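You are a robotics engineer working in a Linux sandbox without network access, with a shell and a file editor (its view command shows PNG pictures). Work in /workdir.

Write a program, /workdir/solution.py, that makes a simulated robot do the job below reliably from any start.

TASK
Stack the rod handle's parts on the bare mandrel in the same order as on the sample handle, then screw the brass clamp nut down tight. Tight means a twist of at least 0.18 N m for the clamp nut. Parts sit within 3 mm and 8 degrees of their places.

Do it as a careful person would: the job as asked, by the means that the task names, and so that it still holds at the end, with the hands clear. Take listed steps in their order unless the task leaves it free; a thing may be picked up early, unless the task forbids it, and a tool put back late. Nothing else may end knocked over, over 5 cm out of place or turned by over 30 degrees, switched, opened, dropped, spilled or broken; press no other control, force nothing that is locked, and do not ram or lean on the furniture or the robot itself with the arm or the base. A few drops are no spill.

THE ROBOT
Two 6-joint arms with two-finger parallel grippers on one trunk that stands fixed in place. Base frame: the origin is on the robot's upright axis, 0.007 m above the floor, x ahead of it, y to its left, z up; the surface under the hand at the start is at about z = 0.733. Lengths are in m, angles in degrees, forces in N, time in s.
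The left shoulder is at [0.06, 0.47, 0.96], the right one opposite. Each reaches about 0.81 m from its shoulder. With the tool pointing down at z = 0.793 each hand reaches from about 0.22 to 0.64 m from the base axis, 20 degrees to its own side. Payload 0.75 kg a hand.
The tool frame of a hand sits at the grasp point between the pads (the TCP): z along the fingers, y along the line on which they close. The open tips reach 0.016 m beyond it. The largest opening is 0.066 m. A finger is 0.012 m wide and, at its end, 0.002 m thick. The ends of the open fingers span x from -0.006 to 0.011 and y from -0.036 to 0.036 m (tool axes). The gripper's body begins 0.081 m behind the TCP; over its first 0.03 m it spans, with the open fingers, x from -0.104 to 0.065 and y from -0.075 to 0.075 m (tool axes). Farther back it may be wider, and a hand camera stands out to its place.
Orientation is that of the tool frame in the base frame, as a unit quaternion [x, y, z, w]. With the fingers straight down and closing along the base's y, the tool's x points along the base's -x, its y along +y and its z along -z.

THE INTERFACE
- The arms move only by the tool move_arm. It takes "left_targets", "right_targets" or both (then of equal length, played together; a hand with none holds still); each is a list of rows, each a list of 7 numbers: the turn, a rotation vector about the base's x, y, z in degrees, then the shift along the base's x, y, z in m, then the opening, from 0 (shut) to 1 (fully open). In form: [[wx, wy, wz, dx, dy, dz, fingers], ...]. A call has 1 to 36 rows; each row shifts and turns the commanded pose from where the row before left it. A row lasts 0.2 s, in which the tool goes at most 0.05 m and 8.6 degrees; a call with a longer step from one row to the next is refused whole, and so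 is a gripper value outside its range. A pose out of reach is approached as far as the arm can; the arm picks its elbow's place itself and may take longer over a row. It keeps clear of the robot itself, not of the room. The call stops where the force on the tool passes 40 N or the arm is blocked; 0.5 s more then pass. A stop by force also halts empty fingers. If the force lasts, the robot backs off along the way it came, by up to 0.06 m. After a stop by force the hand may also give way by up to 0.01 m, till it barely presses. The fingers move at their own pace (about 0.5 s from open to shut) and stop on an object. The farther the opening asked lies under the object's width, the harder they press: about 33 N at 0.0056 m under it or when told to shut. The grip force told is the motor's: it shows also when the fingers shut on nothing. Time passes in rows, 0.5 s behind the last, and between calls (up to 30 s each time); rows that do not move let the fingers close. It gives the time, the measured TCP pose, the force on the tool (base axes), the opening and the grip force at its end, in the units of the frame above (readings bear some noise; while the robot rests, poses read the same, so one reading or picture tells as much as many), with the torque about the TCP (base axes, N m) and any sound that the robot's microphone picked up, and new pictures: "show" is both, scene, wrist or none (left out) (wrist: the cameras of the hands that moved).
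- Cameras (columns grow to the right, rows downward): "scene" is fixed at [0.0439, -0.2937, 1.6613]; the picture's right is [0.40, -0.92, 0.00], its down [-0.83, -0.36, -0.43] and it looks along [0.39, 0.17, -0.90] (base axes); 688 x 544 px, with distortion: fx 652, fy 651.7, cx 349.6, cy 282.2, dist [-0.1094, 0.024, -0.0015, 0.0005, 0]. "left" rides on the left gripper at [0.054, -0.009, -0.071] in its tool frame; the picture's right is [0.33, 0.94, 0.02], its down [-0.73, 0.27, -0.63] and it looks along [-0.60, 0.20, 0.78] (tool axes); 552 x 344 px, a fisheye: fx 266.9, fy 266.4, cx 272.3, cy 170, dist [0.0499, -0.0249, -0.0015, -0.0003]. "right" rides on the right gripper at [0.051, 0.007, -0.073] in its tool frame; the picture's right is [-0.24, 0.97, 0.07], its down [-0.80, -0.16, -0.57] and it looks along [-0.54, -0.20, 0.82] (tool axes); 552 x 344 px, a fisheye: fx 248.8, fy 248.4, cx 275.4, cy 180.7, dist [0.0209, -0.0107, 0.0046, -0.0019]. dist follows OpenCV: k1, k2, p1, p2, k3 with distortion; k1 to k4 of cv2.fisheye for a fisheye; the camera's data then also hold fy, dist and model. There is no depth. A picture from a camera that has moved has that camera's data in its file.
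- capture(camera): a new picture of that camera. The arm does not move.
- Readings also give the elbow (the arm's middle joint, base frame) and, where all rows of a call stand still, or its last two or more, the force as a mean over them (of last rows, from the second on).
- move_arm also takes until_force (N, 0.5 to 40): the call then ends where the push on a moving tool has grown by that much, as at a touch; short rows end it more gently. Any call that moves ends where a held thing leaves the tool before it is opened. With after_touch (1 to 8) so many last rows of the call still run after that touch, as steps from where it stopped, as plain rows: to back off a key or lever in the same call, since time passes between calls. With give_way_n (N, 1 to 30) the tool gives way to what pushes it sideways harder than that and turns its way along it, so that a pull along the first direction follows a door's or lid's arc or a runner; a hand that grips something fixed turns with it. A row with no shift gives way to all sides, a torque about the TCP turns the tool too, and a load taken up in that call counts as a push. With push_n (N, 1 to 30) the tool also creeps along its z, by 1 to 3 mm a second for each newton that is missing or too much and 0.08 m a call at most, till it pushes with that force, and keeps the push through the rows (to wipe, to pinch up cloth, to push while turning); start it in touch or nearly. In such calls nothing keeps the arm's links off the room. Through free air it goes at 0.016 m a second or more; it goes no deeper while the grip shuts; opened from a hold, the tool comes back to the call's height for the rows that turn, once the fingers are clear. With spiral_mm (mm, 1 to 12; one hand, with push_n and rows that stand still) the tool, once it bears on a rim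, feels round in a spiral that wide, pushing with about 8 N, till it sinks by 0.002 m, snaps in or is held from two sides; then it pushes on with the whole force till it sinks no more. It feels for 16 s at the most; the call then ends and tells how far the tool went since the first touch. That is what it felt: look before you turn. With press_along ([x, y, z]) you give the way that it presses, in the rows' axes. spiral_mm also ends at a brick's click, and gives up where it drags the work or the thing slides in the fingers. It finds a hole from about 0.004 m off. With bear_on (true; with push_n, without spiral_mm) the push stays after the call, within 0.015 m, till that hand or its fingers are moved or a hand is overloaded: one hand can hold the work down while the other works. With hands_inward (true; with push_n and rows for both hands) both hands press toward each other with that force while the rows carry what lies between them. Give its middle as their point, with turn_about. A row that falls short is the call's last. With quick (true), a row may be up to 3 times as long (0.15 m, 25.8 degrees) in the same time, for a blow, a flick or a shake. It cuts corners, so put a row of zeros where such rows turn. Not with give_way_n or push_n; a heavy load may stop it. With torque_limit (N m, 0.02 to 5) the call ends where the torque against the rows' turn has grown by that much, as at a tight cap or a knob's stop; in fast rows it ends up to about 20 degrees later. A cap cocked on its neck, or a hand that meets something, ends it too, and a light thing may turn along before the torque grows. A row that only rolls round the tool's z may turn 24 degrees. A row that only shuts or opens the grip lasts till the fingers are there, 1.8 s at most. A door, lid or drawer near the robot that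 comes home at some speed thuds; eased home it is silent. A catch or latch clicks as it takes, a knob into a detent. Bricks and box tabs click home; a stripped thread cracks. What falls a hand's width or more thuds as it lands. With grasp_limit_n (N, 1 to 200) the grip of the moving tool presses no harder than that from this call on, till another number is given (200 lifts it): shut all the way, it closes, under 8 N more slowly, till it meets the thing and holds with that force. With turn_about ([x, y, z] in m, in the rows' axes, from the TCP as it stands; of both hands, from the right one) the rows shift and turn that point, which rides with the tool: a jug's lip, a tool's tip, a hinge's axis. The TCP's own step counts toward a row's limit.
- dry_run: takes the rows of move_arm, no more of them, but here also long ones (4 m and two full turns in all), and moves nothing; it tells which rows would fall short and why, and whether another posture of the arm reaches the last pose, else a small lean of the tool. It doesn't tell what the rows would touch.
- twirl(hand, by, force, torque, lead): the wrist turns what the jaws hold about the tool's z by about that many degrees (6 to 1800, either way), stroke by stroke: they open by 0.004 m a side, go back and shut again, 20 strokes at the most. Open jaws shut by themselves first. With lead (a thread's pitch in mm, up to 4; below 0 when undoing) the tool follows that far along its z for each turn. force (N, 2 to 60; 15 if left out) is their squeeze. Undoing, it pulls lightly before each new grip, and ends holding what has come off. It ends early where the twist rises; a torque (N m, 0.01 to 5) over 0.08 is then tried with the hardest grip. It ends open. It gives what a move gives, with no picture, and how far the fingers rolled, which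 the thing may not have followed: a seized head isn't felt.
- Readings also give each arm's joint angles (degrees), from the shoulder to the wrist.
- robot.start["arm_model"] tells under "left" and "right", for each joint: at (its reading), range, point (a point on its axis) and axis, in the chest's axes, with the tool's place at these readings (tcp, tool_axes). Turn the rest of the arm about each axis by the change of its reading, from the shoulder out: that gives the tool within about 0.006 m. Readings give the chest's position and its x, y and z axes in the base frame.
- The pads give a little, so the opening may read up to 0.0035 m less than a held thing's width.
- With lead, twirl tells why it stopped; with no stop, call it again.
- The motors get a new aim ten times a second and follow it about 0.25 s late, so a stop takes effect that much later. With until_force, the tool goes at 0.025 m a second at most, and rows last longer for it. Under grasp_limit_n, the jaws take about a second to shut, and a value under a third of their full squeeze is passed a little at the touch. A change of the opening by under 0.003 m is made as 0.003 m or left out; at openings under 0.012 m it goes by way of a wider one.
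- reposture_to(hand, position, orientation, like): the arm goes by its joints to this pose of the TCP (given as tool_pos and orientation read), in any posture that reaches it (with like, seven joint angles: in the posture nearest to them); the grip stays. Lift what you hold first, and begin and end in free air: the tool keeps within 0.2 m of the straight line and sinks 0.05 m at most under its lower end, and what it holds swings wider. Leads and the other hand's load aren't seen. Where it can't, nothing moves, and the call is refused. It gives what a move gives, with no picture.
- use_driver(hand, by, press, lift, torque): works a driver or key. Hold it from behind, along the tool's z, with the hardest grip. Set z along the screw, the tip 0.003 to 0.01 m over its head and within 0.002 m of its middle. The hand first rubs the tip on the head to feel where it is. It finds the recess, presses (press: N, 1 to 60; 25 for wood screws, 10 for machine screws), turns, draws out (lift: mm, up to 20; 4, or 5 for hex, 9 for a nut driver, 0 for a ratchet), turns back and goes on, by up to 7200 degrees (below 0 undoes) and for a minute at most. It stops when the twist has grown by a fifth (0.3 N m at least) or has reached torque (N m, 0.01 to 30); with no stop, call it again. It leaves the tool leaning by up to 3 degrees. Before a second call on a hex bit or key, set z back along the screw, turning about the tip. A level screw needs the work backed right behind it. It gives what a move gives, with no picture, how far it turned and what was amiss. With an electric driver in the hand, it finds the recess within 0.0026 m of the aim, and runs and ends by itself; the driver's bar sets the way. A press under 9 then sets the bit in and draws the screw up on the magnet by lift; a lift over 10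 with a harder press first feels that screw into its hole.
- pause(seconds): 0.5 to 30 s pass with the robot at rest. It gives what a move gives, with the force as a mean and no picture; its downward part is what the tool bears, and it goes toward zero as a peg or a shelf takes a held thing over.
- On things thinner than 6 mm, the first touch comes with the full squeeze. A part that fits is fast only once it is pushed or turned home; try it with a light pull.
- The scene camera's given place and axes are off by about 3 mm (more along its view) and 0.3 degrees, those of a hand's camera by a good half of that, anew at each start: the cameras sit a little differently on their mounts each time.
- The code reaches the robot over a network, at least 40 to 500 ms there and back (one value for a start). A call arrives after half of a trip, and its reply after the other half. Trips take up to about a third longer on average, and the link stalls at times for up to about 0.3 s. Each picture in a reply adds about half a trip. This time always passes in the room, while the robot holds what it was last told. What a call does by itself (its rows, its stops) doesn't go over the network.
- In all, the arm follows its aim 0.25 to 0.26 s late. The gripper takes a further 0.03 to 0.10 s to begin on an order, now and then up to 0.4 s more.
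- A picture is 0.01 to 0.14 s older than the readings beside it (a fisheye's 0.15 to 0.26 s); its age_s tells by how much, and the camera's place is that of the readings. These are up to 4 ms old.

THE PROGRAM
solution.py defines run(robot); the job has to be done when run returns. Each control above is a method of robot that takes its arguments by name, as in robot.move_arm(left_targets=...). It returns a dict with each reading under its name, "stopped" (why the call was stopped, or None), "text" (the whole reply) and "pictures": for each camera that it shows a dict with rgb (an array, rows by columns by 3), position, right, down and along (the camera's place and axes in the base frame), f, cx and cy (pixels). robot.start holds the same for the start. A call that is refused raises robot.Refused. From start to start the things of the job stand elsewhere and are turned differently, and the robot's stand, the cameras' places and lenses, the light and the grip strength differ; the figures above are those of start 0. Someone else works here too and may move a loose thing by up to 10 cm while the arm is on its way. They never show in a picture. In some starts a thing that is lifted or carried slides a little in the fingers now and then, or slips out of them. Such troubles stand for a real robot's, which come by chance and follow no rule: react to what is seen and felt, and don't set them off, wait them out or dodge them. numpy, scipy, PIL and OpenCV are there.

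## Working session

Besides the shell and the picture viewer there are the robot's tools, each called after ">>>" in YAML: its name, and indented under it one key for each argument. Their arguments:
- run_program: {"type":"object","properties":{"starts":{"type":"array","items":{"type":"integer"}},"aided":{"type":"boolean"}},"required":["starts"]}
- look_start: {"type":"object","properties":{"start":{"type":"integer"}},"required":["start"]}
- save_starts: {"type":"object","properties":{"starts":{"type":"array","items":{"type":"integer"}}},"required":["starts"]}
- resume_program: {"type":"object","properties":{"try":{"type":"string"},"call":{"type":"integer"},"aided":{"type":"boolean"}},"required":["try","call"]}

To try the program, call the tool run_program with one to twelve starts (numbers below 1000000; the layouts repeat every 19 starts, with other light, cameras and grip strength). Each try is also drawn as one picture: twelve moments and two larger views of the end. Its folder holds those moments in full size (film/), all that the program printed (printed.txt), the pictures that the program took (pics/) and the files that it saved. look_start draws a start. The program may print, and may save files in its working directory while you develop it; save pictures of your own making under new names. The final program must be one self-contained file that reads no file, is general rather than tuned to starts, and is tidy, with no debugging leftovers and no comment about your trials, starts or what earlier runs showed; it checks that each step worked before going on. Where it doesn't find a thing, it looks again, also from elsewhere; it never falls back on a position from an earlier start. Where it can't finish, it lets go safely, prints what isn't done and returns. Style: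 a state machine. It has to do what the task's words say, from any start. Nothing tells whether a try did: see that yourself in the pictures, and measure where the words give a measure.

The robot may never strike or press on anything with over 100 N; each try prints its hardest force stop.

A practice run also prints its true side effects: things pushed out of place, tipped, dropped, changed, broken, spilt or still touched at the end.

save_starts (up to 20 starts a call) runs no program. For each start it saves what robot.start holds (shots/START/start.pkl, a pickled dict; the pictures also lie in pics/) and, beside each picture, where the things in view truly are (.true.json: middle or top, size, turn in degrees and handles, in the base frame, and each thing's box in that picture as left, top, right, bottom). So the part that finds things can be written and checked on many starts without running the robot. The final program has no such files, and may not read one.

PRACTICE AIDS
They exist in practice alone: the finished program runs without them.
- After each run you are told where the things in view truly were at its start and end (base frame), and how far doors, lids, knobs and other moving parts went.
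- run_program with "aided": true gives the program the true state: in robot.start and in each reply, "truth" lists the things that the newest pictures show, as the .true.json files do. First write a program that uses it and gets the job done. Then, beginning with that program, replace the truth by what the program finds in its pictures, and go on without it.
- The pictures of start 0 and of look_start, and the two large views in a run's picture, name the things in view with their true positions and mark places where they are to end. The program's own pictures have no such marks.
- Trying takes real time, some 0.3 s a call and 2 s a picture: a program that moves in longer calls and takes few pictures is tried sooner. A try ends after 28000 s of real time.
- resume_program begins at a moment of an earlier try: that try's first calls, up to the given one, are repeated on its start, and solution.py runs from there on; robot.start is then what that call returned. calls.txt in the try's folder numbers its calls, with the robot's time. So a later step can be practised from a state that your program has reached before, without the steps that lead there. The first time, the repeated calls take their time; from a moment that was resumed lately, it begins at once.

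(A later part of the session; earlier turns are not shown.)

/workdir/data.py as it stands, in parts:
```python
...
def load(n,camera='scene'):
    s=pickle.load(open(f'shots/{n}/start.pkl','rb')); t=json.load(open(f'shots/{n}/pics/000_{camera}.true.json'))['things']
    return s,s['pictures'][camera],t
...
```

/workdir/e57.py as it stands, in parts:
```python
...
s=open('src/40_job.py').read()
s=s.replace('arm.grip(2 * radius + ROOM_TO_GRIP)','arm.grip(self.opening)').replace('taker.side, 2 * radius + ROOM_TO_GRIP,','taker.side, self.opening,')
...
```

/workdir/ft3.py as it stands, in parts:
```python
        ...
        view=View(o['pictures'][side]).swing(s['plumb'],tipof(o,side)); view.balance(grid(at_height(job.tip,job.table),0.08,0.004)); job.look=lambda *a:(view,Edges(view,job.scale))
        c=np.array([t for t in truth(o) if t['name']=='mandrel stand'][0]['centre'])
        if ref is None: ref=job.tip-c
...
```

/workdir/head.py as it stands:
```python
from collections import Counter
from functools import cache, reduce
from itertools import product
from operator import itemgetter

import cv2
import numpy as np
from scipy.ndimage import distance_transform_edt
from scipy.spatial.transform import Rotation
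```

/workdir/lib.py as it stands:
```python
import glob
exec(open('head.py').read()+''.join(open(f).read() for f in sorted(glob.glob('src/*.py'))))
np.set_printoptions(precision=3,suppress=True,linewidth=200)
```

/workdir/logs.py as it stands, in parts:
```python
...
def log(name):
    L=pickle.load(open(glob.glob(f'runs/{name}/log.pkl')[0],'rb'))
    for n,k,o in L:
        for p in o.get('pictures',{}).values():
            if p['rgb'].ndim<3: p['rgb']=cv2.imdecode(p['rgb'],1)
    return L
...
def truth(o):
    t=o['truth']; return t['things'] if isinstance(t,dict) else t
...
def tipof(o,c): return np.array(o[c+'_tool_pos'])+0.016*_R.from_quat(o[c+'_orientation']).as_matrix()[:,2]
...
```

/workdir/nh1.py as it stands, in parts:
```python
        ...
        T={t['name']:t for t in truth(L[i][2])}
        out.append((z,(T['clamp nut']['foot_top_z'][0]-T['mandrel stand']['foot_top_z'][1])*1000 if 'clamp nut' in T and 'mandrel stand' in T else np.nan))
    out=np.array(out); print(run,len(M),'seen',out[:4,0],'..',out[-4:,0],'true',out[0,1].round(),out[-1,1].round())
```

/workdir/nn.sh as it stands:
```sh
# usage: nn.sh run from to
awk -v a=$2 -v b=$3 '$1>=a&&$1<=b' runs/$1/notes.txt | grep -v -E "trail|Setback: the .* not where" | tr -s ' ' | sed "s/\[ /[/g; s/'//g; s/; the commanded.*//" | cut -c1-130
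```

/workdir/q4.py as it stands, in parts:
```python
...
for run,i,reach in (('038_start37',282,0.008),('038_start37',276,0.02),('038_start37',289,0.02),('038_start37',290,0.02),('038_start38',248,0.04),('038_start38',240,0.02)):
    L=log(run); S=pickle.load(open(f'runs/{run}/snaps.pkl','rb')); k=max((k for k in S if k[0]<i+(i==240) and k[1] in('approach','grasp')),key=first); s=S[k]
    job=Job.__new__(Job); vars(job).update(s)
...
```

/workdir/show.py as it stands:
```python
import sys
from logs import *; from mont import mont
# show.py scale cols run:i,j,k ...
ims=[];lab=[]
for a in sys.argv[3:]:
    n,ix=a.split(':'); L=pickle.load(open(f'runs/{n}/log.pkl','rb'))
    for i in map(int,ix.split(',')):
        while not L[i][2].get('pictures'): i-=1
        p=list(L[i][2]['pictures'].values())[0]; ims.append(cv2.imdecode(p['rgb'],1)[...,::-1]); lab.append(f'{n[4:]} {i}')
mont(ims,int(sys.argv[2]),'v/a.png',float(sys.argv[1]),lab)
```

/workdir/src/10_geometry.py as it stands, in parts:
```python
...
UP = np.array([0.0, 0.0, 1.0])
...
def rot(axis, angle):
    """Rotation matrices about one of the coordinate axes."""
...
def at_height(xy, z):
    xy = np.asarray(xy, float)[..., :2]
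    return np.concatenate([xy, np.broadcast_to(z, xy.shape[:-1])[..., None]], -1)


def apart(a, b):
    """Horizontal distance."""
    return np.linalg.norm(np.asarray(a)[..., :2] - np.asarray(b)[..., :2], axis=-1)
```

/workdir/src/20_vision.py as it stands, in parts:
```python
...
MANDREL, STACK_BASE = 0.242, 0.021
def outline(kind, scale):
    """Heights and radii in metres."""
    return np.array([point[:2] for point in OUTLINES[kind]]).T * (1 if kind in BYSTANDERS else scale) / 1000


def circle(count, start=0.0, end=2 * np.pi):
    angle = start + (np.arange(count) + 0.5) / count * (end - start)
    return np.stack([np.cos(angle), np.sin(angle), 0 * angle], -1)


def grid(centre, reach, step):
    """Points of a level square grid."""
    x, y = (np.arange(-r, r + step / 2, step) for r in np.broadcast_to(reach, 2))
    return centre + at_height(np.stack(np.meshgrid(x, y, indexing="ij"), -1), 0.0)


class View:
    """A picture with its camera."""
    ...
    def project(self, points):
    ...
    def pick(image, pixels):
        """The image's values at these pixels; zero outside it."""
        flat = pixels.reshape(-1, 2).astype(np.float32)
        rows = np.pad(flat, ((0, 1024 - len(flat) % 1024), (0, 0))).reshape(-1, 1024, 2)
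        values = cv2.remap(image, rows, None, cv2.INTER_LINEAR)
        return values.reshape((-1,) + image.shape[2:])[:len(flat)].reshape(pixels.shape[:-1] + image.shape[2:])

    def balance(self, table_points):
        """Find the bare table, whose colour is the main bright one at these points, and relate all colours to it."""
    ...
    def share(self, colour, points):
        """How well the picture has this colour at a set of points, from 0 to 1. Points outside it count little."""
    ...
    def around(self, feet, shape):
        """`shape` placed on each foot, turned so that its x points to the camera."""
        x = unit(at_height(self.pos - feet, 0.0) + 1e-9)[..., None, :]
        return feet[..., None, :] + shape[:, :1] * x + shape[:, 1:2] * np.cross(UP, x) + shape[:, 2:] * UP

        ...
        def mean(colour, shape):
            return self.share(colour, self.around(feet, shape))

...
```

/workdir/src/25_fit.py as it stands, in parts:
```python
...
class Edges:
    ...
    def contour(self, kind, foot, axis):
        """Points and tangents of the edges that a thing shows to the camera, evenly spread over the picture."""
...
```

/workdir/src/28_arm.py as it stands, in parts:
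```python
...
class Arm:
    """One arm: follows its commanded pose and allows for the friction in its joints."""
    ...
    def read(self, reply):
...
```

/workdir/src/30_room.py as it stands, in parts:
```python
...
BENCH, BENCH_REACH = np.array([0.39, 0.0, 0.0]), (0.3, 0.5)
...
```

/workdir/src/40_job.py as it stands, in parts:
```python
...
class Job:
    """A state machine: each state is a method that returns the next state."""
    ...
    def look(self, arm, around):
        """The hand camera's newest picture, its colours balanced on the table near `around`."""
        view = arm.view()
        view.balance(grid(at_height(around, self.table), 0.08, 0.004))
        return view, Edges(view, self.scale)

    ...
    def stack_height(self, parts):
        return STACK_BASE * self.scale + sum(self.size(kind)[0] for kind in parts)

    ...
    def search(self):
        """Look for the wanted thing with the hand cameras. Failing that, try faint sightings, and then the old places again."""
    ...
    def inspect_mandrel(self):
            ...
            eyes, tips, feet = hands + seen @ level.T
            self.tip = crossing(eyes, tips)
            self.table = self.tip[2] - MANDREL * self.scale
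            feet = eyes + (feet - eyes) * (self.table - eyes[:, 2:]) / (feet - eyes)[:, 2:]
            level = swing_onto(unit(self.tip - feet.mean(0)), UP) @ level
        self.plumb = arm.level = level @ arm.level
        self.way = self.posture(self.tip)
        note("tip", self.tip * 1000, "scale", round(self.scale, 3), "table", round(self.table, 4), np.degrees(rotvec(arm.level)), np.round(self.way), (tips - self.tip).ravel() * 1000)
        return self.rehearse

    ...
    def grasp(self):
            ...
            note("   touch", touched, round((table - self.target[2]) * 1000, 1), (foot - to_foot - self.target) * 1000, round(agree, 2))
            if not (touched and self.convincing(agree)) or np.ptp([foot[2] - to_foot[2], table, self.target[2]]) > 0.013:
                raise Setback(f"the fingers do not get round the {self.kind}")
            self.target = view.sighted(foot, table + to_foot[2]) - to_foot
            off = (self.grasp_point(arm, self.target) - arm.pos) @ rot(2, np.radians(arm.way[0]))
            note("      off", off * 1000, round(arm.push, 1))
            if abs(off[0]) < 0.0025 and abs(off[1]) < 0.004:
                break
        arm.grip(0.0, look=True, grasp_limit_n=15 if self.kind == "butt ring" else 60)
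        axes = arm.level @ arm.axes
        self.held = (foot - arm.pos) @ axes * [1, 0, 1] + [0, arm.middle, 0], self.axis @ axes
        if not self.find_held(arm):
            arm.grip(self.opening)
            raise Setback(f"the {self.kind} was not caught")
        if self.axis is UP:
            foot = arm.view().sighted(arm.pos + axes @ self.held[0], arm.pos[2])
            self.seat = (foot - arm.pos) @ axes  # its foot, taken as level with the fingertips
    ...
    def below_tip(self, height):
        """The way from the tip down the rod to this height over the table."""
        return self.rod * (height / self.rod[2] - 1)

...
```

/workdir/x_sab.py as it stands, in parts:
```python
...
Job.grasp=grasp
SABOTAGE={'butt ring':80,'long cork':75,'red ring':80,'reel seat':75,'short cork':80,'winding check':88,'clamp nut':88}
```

```bash
cd /workdir; export OMP_NUM_THREADS=1; sed -n 75,222p src/20_vision.py; python - <<'E'
from logs import *
a=log('043_start41')[52][2]['pictures']['scene']['rgb']; L=log('043_start47'); b=[o['pictures']['scene']['rgb'] for n,k,o in L[:527] if 'scene' in o.get('pictures',{})][-1]
cv2.imwrite('v/a.png',np.hstack([a,b])[...,::-1])
E
```

```text
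class View:
    """A picture with its camera."""

    def __init__(self, picture):
        self.data = picture
        self.pos = np.array(picture["position"])
        self.axes = np.array([picture["right"], picture["down"], picture["along"]]).T
        self.rgb = np.asarray(picture["rgb"], np.float32)
        self.tones, self.bare, self.grey, self.maps = None, None, None, {}

    def swing(self, rotation, pivot):
        """Correct the camera's pose by a rotation about `pivot`."""
        self.pos, self.axes = pivot + rotation @ (self.pos - pivot), rotation @ self.axes
        return self

    def project(self, points):
        x, y, z = np.moveaxis((points - self.pos) @ self.axes, -1, 0)
        k = self.data["dist"]
        if self.data["model"] == "fisheye":
            r = np.hypot(x, y) + 1e-12
            t = np.arctan2(r, z)
            gain = t * (1 + t**2 * np.polyval(k[::-1], np.minimum(t**2, 2.0))) / r
            a, b = x * gain, y * gain
        else:
            x, y = x / z, y / z
            r2 = x * x + y * y
            gain = 1 + r2 * (k[0] + r2 * (k[1] + r2 * k[4]))
            a = x * gain + 2 * k[2] * x * y + k[3] * (r2 + 2 * x * x)
            b = y * gain + 2 * k[3] * x * y + k[2] * (r2 + 2 * y * y)
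        return np.stack([self.data["f"] * a + self.data["cx"], self.data["fy"] * b + self.data["cy"]], -1)

    def sighted(self, point, z):
        """The point at height `z` that the camera sees in the same direction as `point`."""
        return self.pos + (point - self.pos) * (z - self.pos[2]) / (point[2] - self.pos[2])

    @staticmethod
    def pick(image, pixels):
        """The image's values at these pixels; zero outside it."""
        flat = pixels.reshape(-1, 2).astype(np.float32)
        rows = np.pad(flat, ((0, 1024 - len(flat) % 1024), (0, 0))).reshape(-1, 1024, 2)
        values = cv2.remap(image, rows, None, cv2.INTER_LINEAR)
        return values.reshape((-1,) + image.shape[2:])[:len(flat)].reshape(pixels.shape[:-1] + image.shape[2:])

    def balance(self, table_points):
        """Find the bare table, whose colour is the main bright one at these points, and relate all colours to it."""
        r, g, b = np.moveaxis(np.log(cv2.GaussianBlur(self.rgb, (0, 0), 0.8) + 12), -1, 0)
        tones = np.stack([(r + g + b) / 3, r - g, b - g], -1)
        seen = self.pick(cv2.blur(tones, (3, 3)), self.project(table_points)).reshape(-1, 3)
        seen = seen[seen[:, 0] > np.percentile(seen[seen[:, 0] > 0, 0], 90) - 0.35]
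        seen = seen[::len(seen) // 600 + 1]
        alike = np.linalg.norm(seen[:, None, 1:] - seen[:, 1:], axis=-1) < 0.03
        tones = tones - np.median(seen[alike[alike.sum(1).argmax()]], 0)
        slope = np.hypot(*np.gradient(cv2.GaussianBlur(tones, (0, 0), 0.8), axis=(0, 1))).max(-1)
        plain = (slope < 0.022) & (np.hypot(tones[..., 1], tones[..., 2]) < 0.11) & (tones[..., 0] > -0.7)
        count, regions = cv2.connectedComponents(cv2.erode(plain.astype(np.uint8), None), connectivity=4)
        size = np.bincount(regions.ravel())
        light, red, blue = (np.bincount(regions.ravel(), tones[..., i].ravel()) / size for i in range(3))
        bare = ((np.arange(count) > 0) & (size > 400) & (light > -0.3) & (np.hypot(red, blue) < 0.055))[regions].astype(np.float32)
        for width in (301, 91):
            tones -= cv2.blur(bare[..., None] * tones, (width, width)) / (cv2.blur(bare, (width, width)) + 0.02)[..., None]
        self.tones, self.bare = tones, cv2.dilate(bare.astype(np.uint8), None, iterations=2)
        self.grey = np.median(tones[(tones[..., 0] < -0.45) & (g > 3.5)], 0) * np.float32([0, 1, 1])

    def density(self, colour):
        mean, spread = np.float32(COLOURS[colour])
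        return np.exp(-0.5 * (((self.tones - mean - self.grey * (colour != "table")) / spread) ** 2).sum(-1))

    def share(self, colour, points):
        """How well the picture has this colour at a set of points, from 0 to 1. Points outside it count little."""
        if colour not in self.maps:
            own = self.density(colour)
            rival = sum(self.density(other) for other in RIVALS.get(colour, ()))
            rival = rival + (colour != "table") * 3 * self.density("table")
            self.maps[colour] = np.stack([own / (own + rival + np.float32(0.02)), np.ones_like(own)], -1)
        share, seen = np.moveaxis(self.pick(self.maps[colour], self.project(points)).mean(-2), -1, 0)
        return share / (0.1 + 0.9 * seen)

    def around(self, feet, shape):
        """`shape` placed on each foot, turned so that its x points to the camera."""
        x = unit(at_height(self.pos - feet, 0.0) + 1e-9)[..., None, :]
        return feet[..., None, :] + shape[:, :1] * x + shape[:, 1:2] * np.cross(UP, x) + shape[:, 2:] * UP

    def cover(self, mask, foot, radius, height):
        """Mark an upright cylinder's pixels in `mask`."""
        rims = np.concatenate([foot + circle(16) * radius + z * UP for z in (0, height)])
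        cv2.fillConvexPoly(mask, cv2.convexHull(self.project(rims).round().astype(np.int32)), 1)

    def likeness(self, kind, feet, scale):
        """How well an upright thing of this kind standing at each of `feet` explains the picture."""
        z, r = outline(kind, scale)
        colours = [point[2] for point in OUTLINES[kind]]
        distance = np.linalg.norm(self.pos - feet, axis=-1)
        steep, slant = (self.pos[2] - feet[:, 2]) / distance, apart(self.pos, feet) / distance
        blur = max(0.0025, 2.2 * distance.mean() / self.data["f"])
        before, behind = circle(6, -1.5, 1.5), circle(6, 1.64, 4.64)

        def mean(colour, shape):
            return self.share(colour, self.around(feet, shape))

        def light(shape):
            return self.pick(np.ascontiguousarray(self.tones[..., 0]), self.project(self.around(feet, shape)))

        if kind == "socket":  # a dark plug on a bright box
            plug, box = (np.concatenate([before * k + z[0] * UP, behind * k + z[-1] * UP]) for k in (0.75 * r[0], 1.7 * r[0]))
            bright = np.sort(light(box))[:, 2:6].mean(-1)
            contrast = bright - np.maximum(np.percentile(light(plug), 85, axis=-1), -0.7)
            return np.tanh(2 * contrast) * np.sqrt(mean("black", plug)) * (1 - 0.5 * mean("table", box))
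        face = np.concatenate([circle(10) * (BORE + (r[-1] - BORE) * k) for k in (0.4, 0.7)]) + z[-1] * UP
        area = steep * np.pi * r[-1] ** 2
        inside = area * mean(colours[-1], face)
        deep = np.array([blur / max(steep.mean(), 0.5), blur, 0])
        spill = [mean(colours[0], before * (r[0] + deep) + z[0] * UP),
                 mean(colours[-1], behind * (r.max() + deep) + z[-1] * UP)]
        for i in range(len(z) - 1):
            at = (np.arange(4) + 0.5) / 4
            zs, rs = z[i] + at * (z[i + 1] - z[i]), r[i] + at * (r[i + 1] - r[i])
            band = (r[i] + r[i + 1]) * (slant * (z[i + 1] - z[i]) + np.pi * steep * max(r[i] - r[i + 1] - 0.002, 0))
            inside = inside + band * mean(colours[i], np.concatenate([circle(4, -1.1, 1.1) * b + a * UP for a, b in zip(zs, rs)]))
            area = area + band
        score = inside / area * (1 - np.mean(spill, 0)) * (1 - 0.3 * np.max(spill, 0))
        if kind != "bottle":
            ground = np.concatenate([before * (r[0] + 2 * deep), behind * (r.max() + 2 * deep) + z[-1] * UP])
            score = score * np.clip(0.3 + 1.1 * mean("table", ground), 0, 1)
        if kind != "stand":
            hole, top = light(circle(4) * BORE * 0.4 + z[-1] * UP).mean(-1), light(face).mean(-1)
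            if colours[-1] in ("cork", "silver"):
                score = score * np.clip(0.35 + 2 * (top - hole), 0.2, 1)
            elif colours[-1] == "black":
                score = score * np.clip(0.85 + 2 * (top - hole), 0.4, 1)
            elif kind == "bottle":
                score = score * np.clip(1.2 - 3 * (top - hole), 0.2, 1)
        return score

    def search(self, kind, feet, scale, least=0.3):
        """Places among `feet` where this kind of thing seems to stand, best first, with their scores."""
        feet = feet.reshape(-1, 3)
        z, r = outline(kind, scale)
        feet = feet[self.share(OUTLINES[kind][-1][2], feet[:, None] + circle(3) * 0.72 * r[-1] + z[-1] * UP) > 0.25]
        if not len(feet):
            return []
        score, found = self.likeness(kind, feet, scale), []
        while score.max() > least and len(found) < 6:
            best = score.argmax()
            near = apart(feet, feet[best]) < 1.5 * r.max()
            weight = np.maximum(score - 0.93 * score[best], 0) * near
            found.append((float(score[best]), weight @ feet / weight.sum()))
            score = score * ~near
        return found
```

View /workdir/v/a.png

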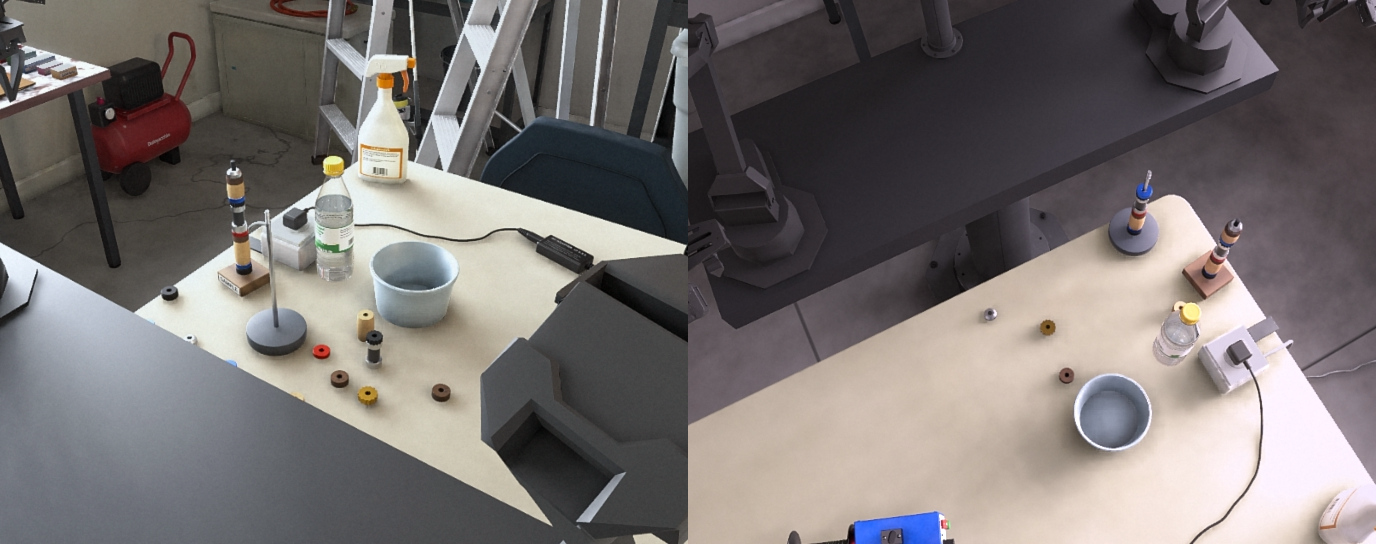

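```bash
cd /workdir; export OMP_NUM_THREADS=1; cat > q5.py <<'E'
from lib import *; from logs import *
np.set_printoptions(precision=0,suppress=True,linewidth=250)
ims=[]
for run,lo,hi,kind,true in (('043_start41',52,91,'butt ring',[.305,.302]),('043_start47',515,527,'short cork',[.519,.159])):
    L=log(run); S=pickle.load(open(f'runs/{run}/snaps.pkl','rb'))
    for i in range(lo,hi+1):
        k=max((k for k in S if k[0]<i),key=lambda k:list(S).index(k)); s=S[k]
        if k[1]!='search' and i>lo+3: continue
        for c,p in L[i][2].get('pictures',{}).items():
            job=Job.__new__(Job); vars(job).update(s); t=at_height(np.array(true),job.table)
            if c=='scene': v=View(p); v.balance(grid(BENCH + job.table * UP, (0.15, 0.25), 0.01)); print(job.table,[(round(a,2),b,c[:2]*1000) for a,b,c in S[i,'choose']['things'] if b==kind or apart(c,t)<.06])
            else:
                arm=Arm.__new__(Arm); vars(arm).update(s['arms'][c]); arm.read(L[i][2]); v=job.look(arm,arm.pos)[0]
                if apart(arm.pos,t)>.25: continue
                im=v.rgb.astype(np.uint8).copy(); cv2.circle(im,tuple(v.project(t).astype(int).tolist()),25,(255,0,0)); ims.append(cv2.resize(im,None,fx=.8,fy=.8))
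            print(run,i,c,v.grey*100,[(round(a,2),(f-t)[:2]*1000) for a,f in v.search(kind,grid(t,.05,.002),job.scale,.05)[:2]])
ims+=[0*ims[0]]*6
cv2.imwrite('v/a.png',np.vstack([np.hstack(ims[:3]),np.hstack(ims[3:6])])[...,::-1])
E
python q5.py
```

```text
0.7369771514665244 [(0.7, 'butt ring', array([379., -46.])), (0.31, 'winding check', array([326., 336.]))]
043_start41 52 scene [-0. -1.  8.] [(0.27, array([17., 25.])), (0.17, array([-21.,  50.]))]
043_start41 69 left [-0.  1.  0.] []
043_start41 70 left [-0. -1.  9.] []
043_start41 71 left [-0.  3. -3.] []
043_start41 77 left [-0.  1.  3.] []
043_start41 78 left [-0.  3. -3.] []
043_start41 84 left [-0.  2.  0.] []
043_start41 85 left [-0.  3. -3.] []
043_start41 86 left [-0. -1.  7.] []
043_start47 516 left [-0.  1. 17.] [(0.17, array([-20.,  -5.]))]
0.7449555578703533 []
043_start47 518 scene [-0.  0. 13.] [(0.05, array([ 4., -2.]))]
043_start47 523 left [-0.  1. 17.] [(0.22, array([-18.,  -5.]))]
043_start47 524 left [-0.  1. 16.] [(0.11, array([-15.,  -5.])), (0.1, array([-2., 50.]))]
```

View /workdir/v/a.png

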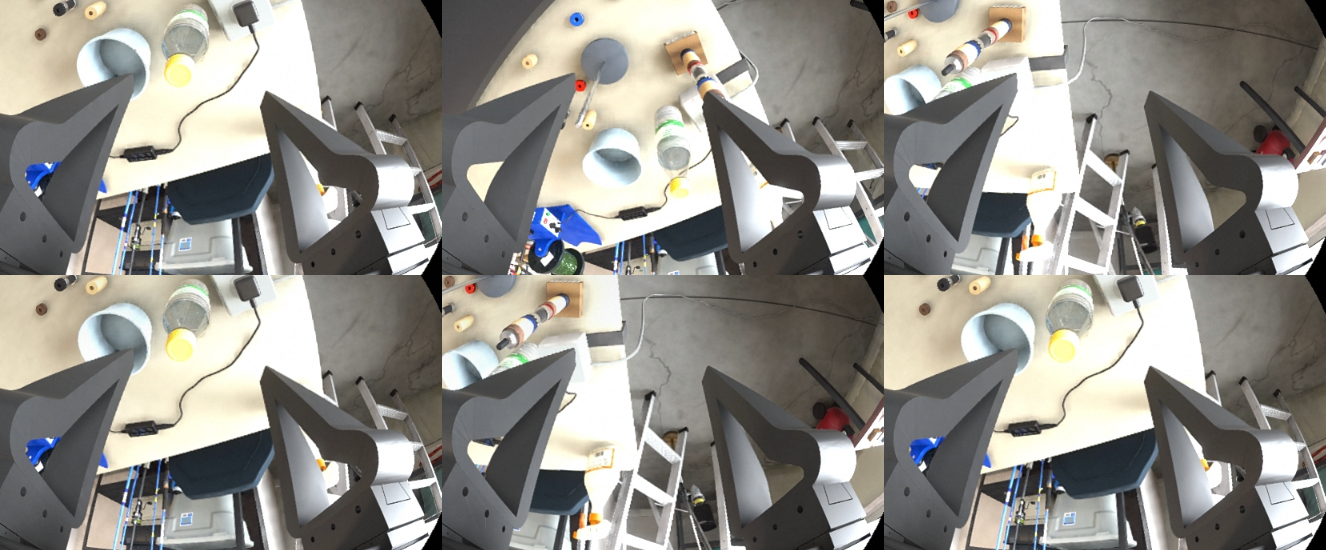

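```bash
cd /workdir; export OMP_NUM_THREADS=1; cat > q6.py <<'E'
from lib import *; from logs import *
import glob
np.set_printoptions(precision=2,suppress=True,linewidth=250)
ims=[]
for run,i,kind,true in (('043_start41',52,'butt ring',[.322,.327]),('043_start47',523,'short cork',[.501,.154]),('043_start47',524,'short cork',[.504,.154])):
    L=log(run); S=pickle.load(open(f'runs/{run}/snaps.pkl','rb'))
    k=max((k for k in S if k[0]<i),key=lambda k:list(S).index(k)); s=S[k]
    (c,p),=L[i][2]['pictures'].items()
    job=Job.__new__(Job); vars(job).update(s); t=at_height(np.array(true),job.table)
    if c=='scene': v=View(p); v.balance(grid(BENCH + job.table * UP, (0.15, 0.25), 0.01))
    else: arm=Arm.__new__(Arm); vars(arm).update(s['arms'][c]); arm.read(L[i][2]); v=job.look(arm,arm.pos)[0]
    z,r=outline(kind,job.scale)
    for shape in (circle(10)*0.009+z[-1]*UP,circle(4,-1,1)*r.max()+z[-1]/2*UP,circle(4)*0.0017+z[-1]*UP,circle(6,-1.5,1.5)*0.022): print(run,i,(v.pick(v.tones,v.project(v.around(t,shape)))-v.grey).mean(0),end=' ')
    print(v.share('table',v.around(t,shape)))
    c=v.project(t+z[-1]/2*UP).astype(int); ims.append(cv2.resize(np.pad(v.rgb,((50,50),(50,50),(0,0)))[c[1]:c[1]+100,c[0]:c[0]+100].astype(np.uint8),None,fx=3,fy=3,interpolation=cv2.INTER_CUBIC))
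cv2.imwrite('v/a.png',np.hstack(ims)[...,::-1])
rows=[]
for d in sorted(glob.glob('runs/0[2-4]*/snaps.pkl')):
    try:
        S=pickle.load(open(d,'rb')); k=[k for k in S if k[1]=='rehearse'][0]; s=S[k]; L=pickle.load(open(d.replace('snaps','log'),'rb'))
        if k[0]>30: continue
        T=[t for n,_,o in L[:k[0]] for t in truth(o) if t['name']=='mandrel stand'][0]
    except Exception as e: continue
    cam=np.array(L[0][2]['pictures']['scene']['position']); rows.append((d[5:16],cam,s['stand'],s['tip'],s['table'],np.r_[T['centre'][:2],T['foot_top_z'][0]],s['scale'],np.ptp(T['foot_top_z'])/MANDREL))
pickle.dump(rows,open('tz.pkl','wb')); print(len(rows))
E
python q6.py
```

```text
043_start41 52 [-0.64  0.01 -0.01] 043_start41 52 [-1.74  0.09 -0.19] 043_start41 52 [-1.46  0.01  0.  ] 043_start41 52 [-0.19  0.05 -0.12] 0.6575144
043_start47 523 [-0.23  0.07 -0.27] 043_start47 523 [-0.14  0.02 -0.19] 043_start47 523 [-0.56  0.21 -0.41] 043_start47 523 [-0.13  0.02 -0.19] 0.9183014
043_start47 524 [-0.16  0.02 -0.22] 043_start47 524 [-0.12 -0.   -0.18] 043_start47 524 [-0.39  0.07 -0.26] 043_start47 524 [-0.06 -0.01 -0.17] 0.8296223
36
```

View /workdir/v/a.png

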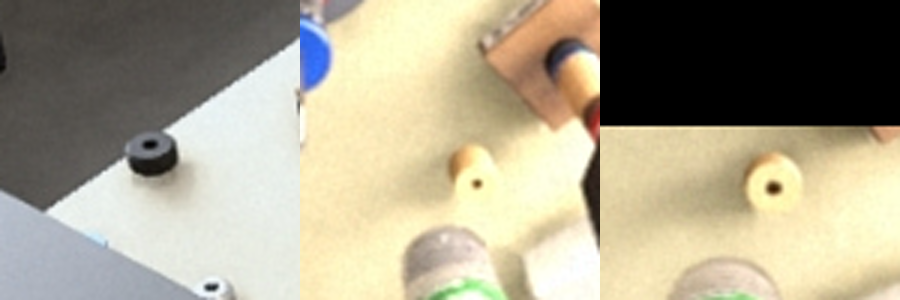

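```bash
cd /workdir; export OMP_NUM_THREADS=1; python - <<'E'
import pickle,numpy as np
np.set_printoptions(precision=1,suppress=True,linewidth=250)
rows=pickle.load(open('tz.pkl','rb')); E=[]
for n,cam,stand,tip,table,T,sc,tsc in rows:
    k=(stand-cam)[:2]/(stand-cam)[2]; xy=lambda z:stand[:2]+k*(z-stand[2])
    e=[table-T[2],*(tip-T)[:2],np.linalg.norm(xy(table)-T[:2]),np.linalg.norm(xy(T[2])-T[:2])]
    for w,wp in ((1,0),(1,1),(0.5,1),(0,1)):
        z=table+(w*k@(tip[:2]-xy(table))+wp*(0.739-table))/(1+wp+w*k@k); e+=[z-T[2],np.linalg.norm(xy(z)-T[:2])]
    E.append(e)
    if e[3]>0.011 or abs(e[0])>0.011: print(n,np.array(e)*1000,round(np.hypot(*k),2))
E=np.array(E)*1000; print(E.mean(0)); print(E.std(0)); print(abs(E).max(0))
E
```

```text
034_start16 [ 5.6 -5.5 -9.6 13.8 12.1  4.7 13.5  6.4 14.2  6.8 14.4  7.3 14.6] 0.73
043_start41 [-12.    2.8  -5.5  30.2  16.4   3.6  12.4  -0.4  16.9  -4.4  21.4 -11.   29.1] 1.17
[ 2.1 -0.1 -1.   6.1  5.2  2.8  5.1  2.   5.4  1.8  5.6  1.5  6. ]
[4.7 3.9 6.2 5.1 3.6 3.8 2.9 3.7 3.5 3.9 4.1 4.6 5.2]
[12.   7.5 13.6 30.2 16.4 11.9 13.5  9.1 16.9  8.7 21.4 11.  29.1]
```

```bash
cd /workdir; export OMP_NUM_THREADS=1; sh nn.sh 043_start49 1 20 | grep -E "tip|rehe"|cut -c1-90; for r in "49 380 660" "49 1300 1400" "54 60 180"; do echo; set -- $r; sh nn.sh 043_start$1 $2 $3 | grep -E " tip |STOPPED|IN " | cut -c1-75 | head -24; done; python show.py 0.8 3 043_start49:469,1315 043_start54:100
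```

```text
13 tip [446.2 65.8 981.1] scale 0.955 table 0.75 [0.4 -1.5 -0. ] [-46. 9.] [-2.7 1.5 4.4 -
16 rehearse [446.7 65.3 981.1] rod [0.2 0.3 231.1] stray [-0.5 0.7 -0. ]

381 IN [0.1 0.4 -15.6] drop 1.8
397 tip [0.3 -0.1 0. ] [0.4 0. 0. 0. ] False 0.92
406 STOPPED [0.3 -0.1 0.7] drop 1.8
407 tip [-0.2 0.2 0. ] [0.1 0.4 0.6 -0.6] False 0.92
415 IN [-0.7 -0.2 -8.1] drop 2.2
440 tip [0.2 -0.3 -0. ] [16.5 8.7 1.2 -1.2] False 0.82
450 IN [-1.4 -0.5 -15.7] drop 2.2
469 tip [-0. 0. -0.] [-7.8 6.6] True 0.49
508 tip [-0. -0. 0.] [0. -1.2] True 0.17
518 STOPPED [0.7 6.8 -9.5] drop 0.0
519 tip [-0. -0. 0.] [0. 0.] True 0.32
559 tip [-13.2 8.8 -0. ] [-12. 8.4] True 0.66
579 STOPPED [-2.3 6.6 -7.9] drop 0.0
580 tip [-1.4 1.3 -0. ] [0. 0.] True 0.77
588 STOPPED [-0.8 -0.4 -1.1] drop -7.9
589 tip [0.2 -0.2 -0. ] [1.2 -1.2] True 0.82
596 STOPPED [-0.5 -0.2 0.1] drop -8.5
597 tip [0.2 -0.2 -0. ] [1.2 -1.2] True 0.83
604 STOPPED [-0.5 -0. -0.2] drop -8.5
605 tip [-0.1 -0.1 -0. ] [1.2 -1.2] True 0.79
612 STOPPED [-0.5 -0.3 -0.1] drop -8.6
613 tip [0.2 -0.2 -0. ] [1.2 -1.2] True 0.8
620 STOPPED [0.1 0.9 0.1] drop -8.7
621 tip [0.2 0.4 -0. ] [1.2 -0.6] True 0.81

1315 tip [-0. 0. -0.] [-12. 6.6] True 0.41
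1356 tip [-0. 0. -0.] [-11.4 6. ] True 0.37
1394 tip [-0. 0. -0.] [42.9 -49.3 -11.4 6. ] False 0.37

79 tip [1.2 -0.6 -0. ] [2.2 0.3] False 0.84
88 STOPPED [-0.8 5.3 3.8] drop 0.0
89 tip [0.8 1.9 0. ] [3.7 1. ] False 0.51
99 STOPPED [-0. -1.3 -9.5] drop 3.8
100 tip [0. 0. 0.] [5.2 -0.1] False 0.46
123 tip [394.9 52.6 972.7] scale 0.976 table 0.7365 [4.8 -1.2 -0. ] [-51. 0
168 tip [1.1 0.2 -0. ] [2.2 0.6] False 0.55
178 STOPPED [2. 6.1 -1.5] drop 0.0
179 tip [0. 0. -0.] [4.6 1. ] False 0.33
```

View /workdir/v/a.png

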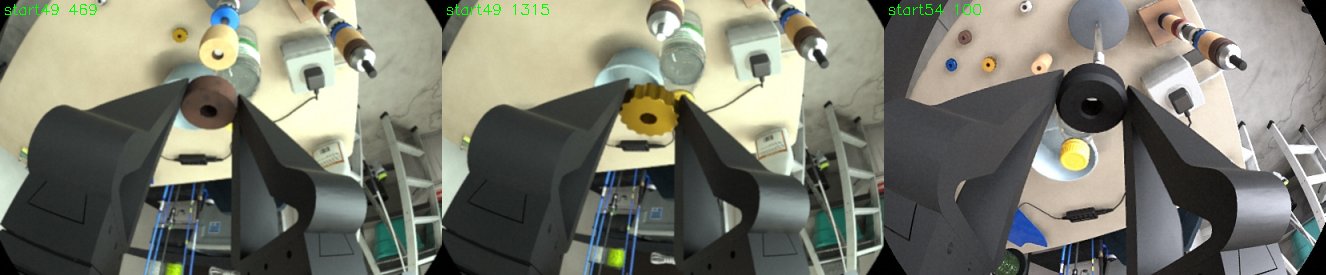

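```bash
cd /workdir; export OMP_NUM_THREADS=1; cat > fl1.py <<'E'
import sys
from lib import *; from logs import *
np.set_printoptions(precision=1,suppress=True,linewidth=250)
run,lo,hi=sys.argv[1],int(sys.argv[2]),int(sys.argv[3]); most=int(sys.argv[4])
L=pickle.load(open(f'runs/{run}/log.pkl','rb')); S=pickle.load(open(f'runs/{run}/snaps.pkl','rb')); K=list(S)
for k,k2 in zip(K,K[1:]):
    if k[1]!='thread' or not lo<k[0]<hi: continue
    s=S[k]; c=s['worker']; A=rot(2,np.radians(s['way'][0])); out=[]
    for i in range(k[0]+1,k2[0]+1):
        o=L[i][2]
        if c not in o.get('pictures',{}): continue
        p=tipof(o,c); t=min((t for t in truth(o) if 'size' in t and t['name']!='mandrel stand'),key=lambda t:np.linalg.norm(t['centre']-p)); ax=Rotation.from_quat(o[c+'_orientation']).as_matrix()
        e=(np.r_[t['centre'][:2],t['foot_top_z'][0]]-p-s['plumb']@ax@s['seat'])@A*1000; q=o[c+'_joint angles']
        out.append(f"{i}:({e[0]:.1f},{e[1]:.1f},{e[2]:.0f}) t{np.degrees((ax[:,2]@A)[0]):.1f} e{q[3]:.0f} w{q[5]:.0f}")
    print(s['kind'][:5],*out[:most],sep=' | ')
E
python fl1.py 043_start49 0 1400 3; python fl1.py 043_start54 0 300 4
```

```text
butt  | 37:(3.7,-0.7,-2) t9.7 e37 w96 | 44:(3.9,0.2,-4) t7.1 e42 w91 | 45:(3.7,0.5,-2) t10.1 e38 w96
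blue  | 123:(2.8,0.6,-2) t10.8 e38 w95 | 131:(3.5,0.7,-3) t6.4 e43 w91
long  | 151:(2.6,-0.5,-3) t11.6 e38 w94 | 163:(4.1,0.0,-2) t7.0 e45 w88
burl  | 182:(3.7,0.1,-3) t11.3 e41 w93 | 191:(3.5,0.4,-2) t8.4 e50 w85
red r | 254:(3.5,0.0,-2) t10.4 e38 w95 | 263:(4.0,-0.3,-3) t6.5 e44 w90
reel  | 351:(0.8,0.0,-2) t9.8 e38 w96 | 361:(1.8,-0.5,-1) t8.3 e46 w88 | 362:(0.7,0.2,-2) t10.7 e37 w96
blue  | 397:(3.4,-0.7,-2) t9.7 e37 w96 | 406:(3.4,-0.2,-2) t7.2 e43 w91 | 407:(3.5,-0.5,-2) t9.6 e34 w98
short | 440:(3.3,-0.0,-2) t10.7 e37 w95 | 450:(3.7,0.2,-3) t7.8 e48 w86
burl  | 469:(3.3,0.3,-2) t11.2 e38 w95
burl  | 508:(4.0,0.1,-3) t14.5 e37 w92 | 518:(4.6,0.3,-4) t11.5 e46 w85 | 519:(4.4,-0.0,-3) t14.4 e33 w94
burl  | 559:(4.7,-0.1,-3) t14.7 e39 w90 | 579:(4.7,0.0,-4) t11.4 e55 w82 | 580:(4.0,-0.0,-3) t15.4 e47 w86
burl  | 691:(3.8,0.0,-3) t15.4 e39 w90
burl  | 730:(4.2,-0.5,-3) t14.5 e38 w91
burl  | 767:(3.0,0.0,-1) t14.6 e38 w91
burl  | 802:(4.1,0.3,-2) t14.3 e37 w92 | 821:(4.0,0.6,-3) t10.6 e52 w84 | 822:(3.9,0.1,-3) t15.0 e47 w86
burl  | 931:(4.3,-0.4,-3) t15.0 e40 w90 | 953:(4.4,-0.2,-3) t10.9 e53 w83 | 954:(4.6,0.3,-4) t15.6 e48 w85
windi | 1107:(4.1,-0.1,-4) t16.5 e45 w86
windi | 1148:(3.7,-0.0,-3) t14.8 e40 w90 | 1164:(3.5,0.5,-3) t10.0 e51 w85 | 1165:(3.1,0.2,-2) t14.6 e48 w85
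clamp | 1315:(4.3,-0.1,-3) t15.2 e43 w88
clamp | 1356:(4.0,-0.1,-2) t14.2 e38 w92
clamp | 1394:(3.0,-0.7,-3) t14.7 e40 w90
butt  | 79:(-4.4,13.0,-5) t2.2 e34 w104 | 88:(-3.6,12.8,-4) t-2.1 e38 w101 | 89:(-5.1,11.5,-4) t1.0 e30 w108 | 99:(-3.8,13.4,-5) t-3.7 e38 w102
butt  | 168:(-4.1,12.6,-4) t1.9 e35 w104 | 178:(-4.7,11.9,-4) t-3.0 e35 w104 | 179:(-6.3,9.7,-4) t0.6 e28 w109
butt  | 227:(-4.0,13.4,-6) t3.6 e38 w101 | 233:(-2.8,13.1,-5) t-0.4 e43 w97 | 234:(-4.3,12.4,-5) t3.0 e36 w103 | 240:(-3.3,12.6,-6) t-0.8 e42 w98
blue  | 269:(-4.1,12.4,-4) t2.8 e37 w102 | 278:(-4.1,12.6,-4) t0.1 e44 w96 | 279:(-4.3,12.6,-4) t2.8 e36 w103 | 288:(-3.7,12.4,-4) t-0.8 e42 w98
```

```bash
cd /workdir; export OMP_NUM_THREADS=1; cat ft3.py; cat > q7.py <<'E'
from lib import *; from logs import *
np.set_printoptions(precision=1,suppress=True,linewidth=250)
ims=[]
for run,I in (('043_start49',(469,508,580,1315)),('043_start54',(100,179))):
  L=log(run); S=pickle.load(open(f'runs/{run}/snaps.pkl','rb'))
  for i in I:
    k=max((k for k in S if k[0]<i),key=lambda k:list(S).index(k)); s=S[k]; c=s['worker']
    job=Job.__new__(Job); vars(job).update(s); arm=Arm.__new__(Arm); vars(arm).update(s['arms'][c]); arm.level=s['plumb']; arm.read(L[i][2]); v,e=job.look(arm,job.tip); print(i,job.tip*1000,job.stand*1000,job.way)
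    p=v.project(e.contour('tip',job.tip,UP)[0]); c=np.maximum(p.mean(0).astype(int),45)
    if job.stacked: p=np.r_[p,v.project(e.contour(job.stacked[-1],job.tip+job.below_tip(job.stack_height(job.stacked[:-1])),UP)[0])]
    im=cv2.resize(v.rgb[c[1]-45:c[1]+45,c[0]-40:c[0]+40].astype(np.uint8),None,fx=3,fy=3,interpolation=cv2.INTER_CUBIC)
    for q in (p-c+[40.5,45.5])*3: cv2.circle(im,tuple(q.astype(int).tolist()),1,(255,0,0),-1)
    ims.append(im)
cv2.imwrite('v/a.png',np.hstack(ims)[...,::-1])
E
python q7.py
```

```text
import sys,re,lib
from lib import *; from logs import *
np.set_printoptions(precision=1,suppress=True,linewidth=250)
notes=[]
Job.follow_tip.__globals__['note']=lambda *a,**k:notes.append(a)
for run in sys.argv[1:]:
    L=log(run); S=pickle.load(open(f'runs/{run}/snaps.pkl','rb')); N=open(f'runs/{run}/notes.txt').read(); last=None; E=[]; bad=[]; job=None
    for m in re.finditer(r'(\d+)    tip \[',N):
        i=int(m[1]); k=max(k for k in S if k[0]<i); s=S[k]; side=s['worker']; o=L[i][2]
        if job is None or not np.allclose(job.rod,s['rod']) or job.tip is None:
            job=Job.__new__(Job); vars(job).update(s); ref=None
        job.stacked=s['stacked']
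        view=View(o['pictures'][side]).swing(s['plumb'],tipof(o,side)); view.balance(grid(at_height(job.tip,job.table),0.08,0.004)); job.look=lambda *a:(view,Edges(view,job.scale))
        c=np.array([t for t in truth(o) if t['name']=='mandrel stand'][0]['centre'])
        if ref is None: ref=job.tip-c
        try: job.follow_tip()
        except Setback: bad.append(f'{i} LOST'); continue
        e=(job.tip-c-ref)[:2]*1000; E.append(e)
        if np.hypot(*(e-np.median(E[-12:],0)))>1.8 or notes[-1][-1]<0.5: bad.append(f'{i} {e} {notes[-1][2]} {notes[-1][-1]}')
    print(run,len(E),np.std(E,0),*bad[:6],sep=' | ')
469 [446.6  65.1 981.1] [439.9  60.3 750. ] (np.float64(-46.30866031180658), 9)
508 [454.7  60.3 993.1] [439.9  60.4 750. ] (np.float64(-46.067951841609116), 13)
580 [454.7  60.3 993.1] [439.9  60.3 750. ] (np.float64(-46.06682124593708), 13)
1315 [455.2  59.9 993.1] [440.6  60.1 750. ] (np.float64(-46.055618373311376), 13)
100 [394.7  52.  967.2] [404.8  61.6 732.3] (np.float64(-51.30989281241177), 0)
179 [393.5  53.6 972.7] [403.4  60.3 736.5] (np.float64(-51.26396364399968), 0)
```

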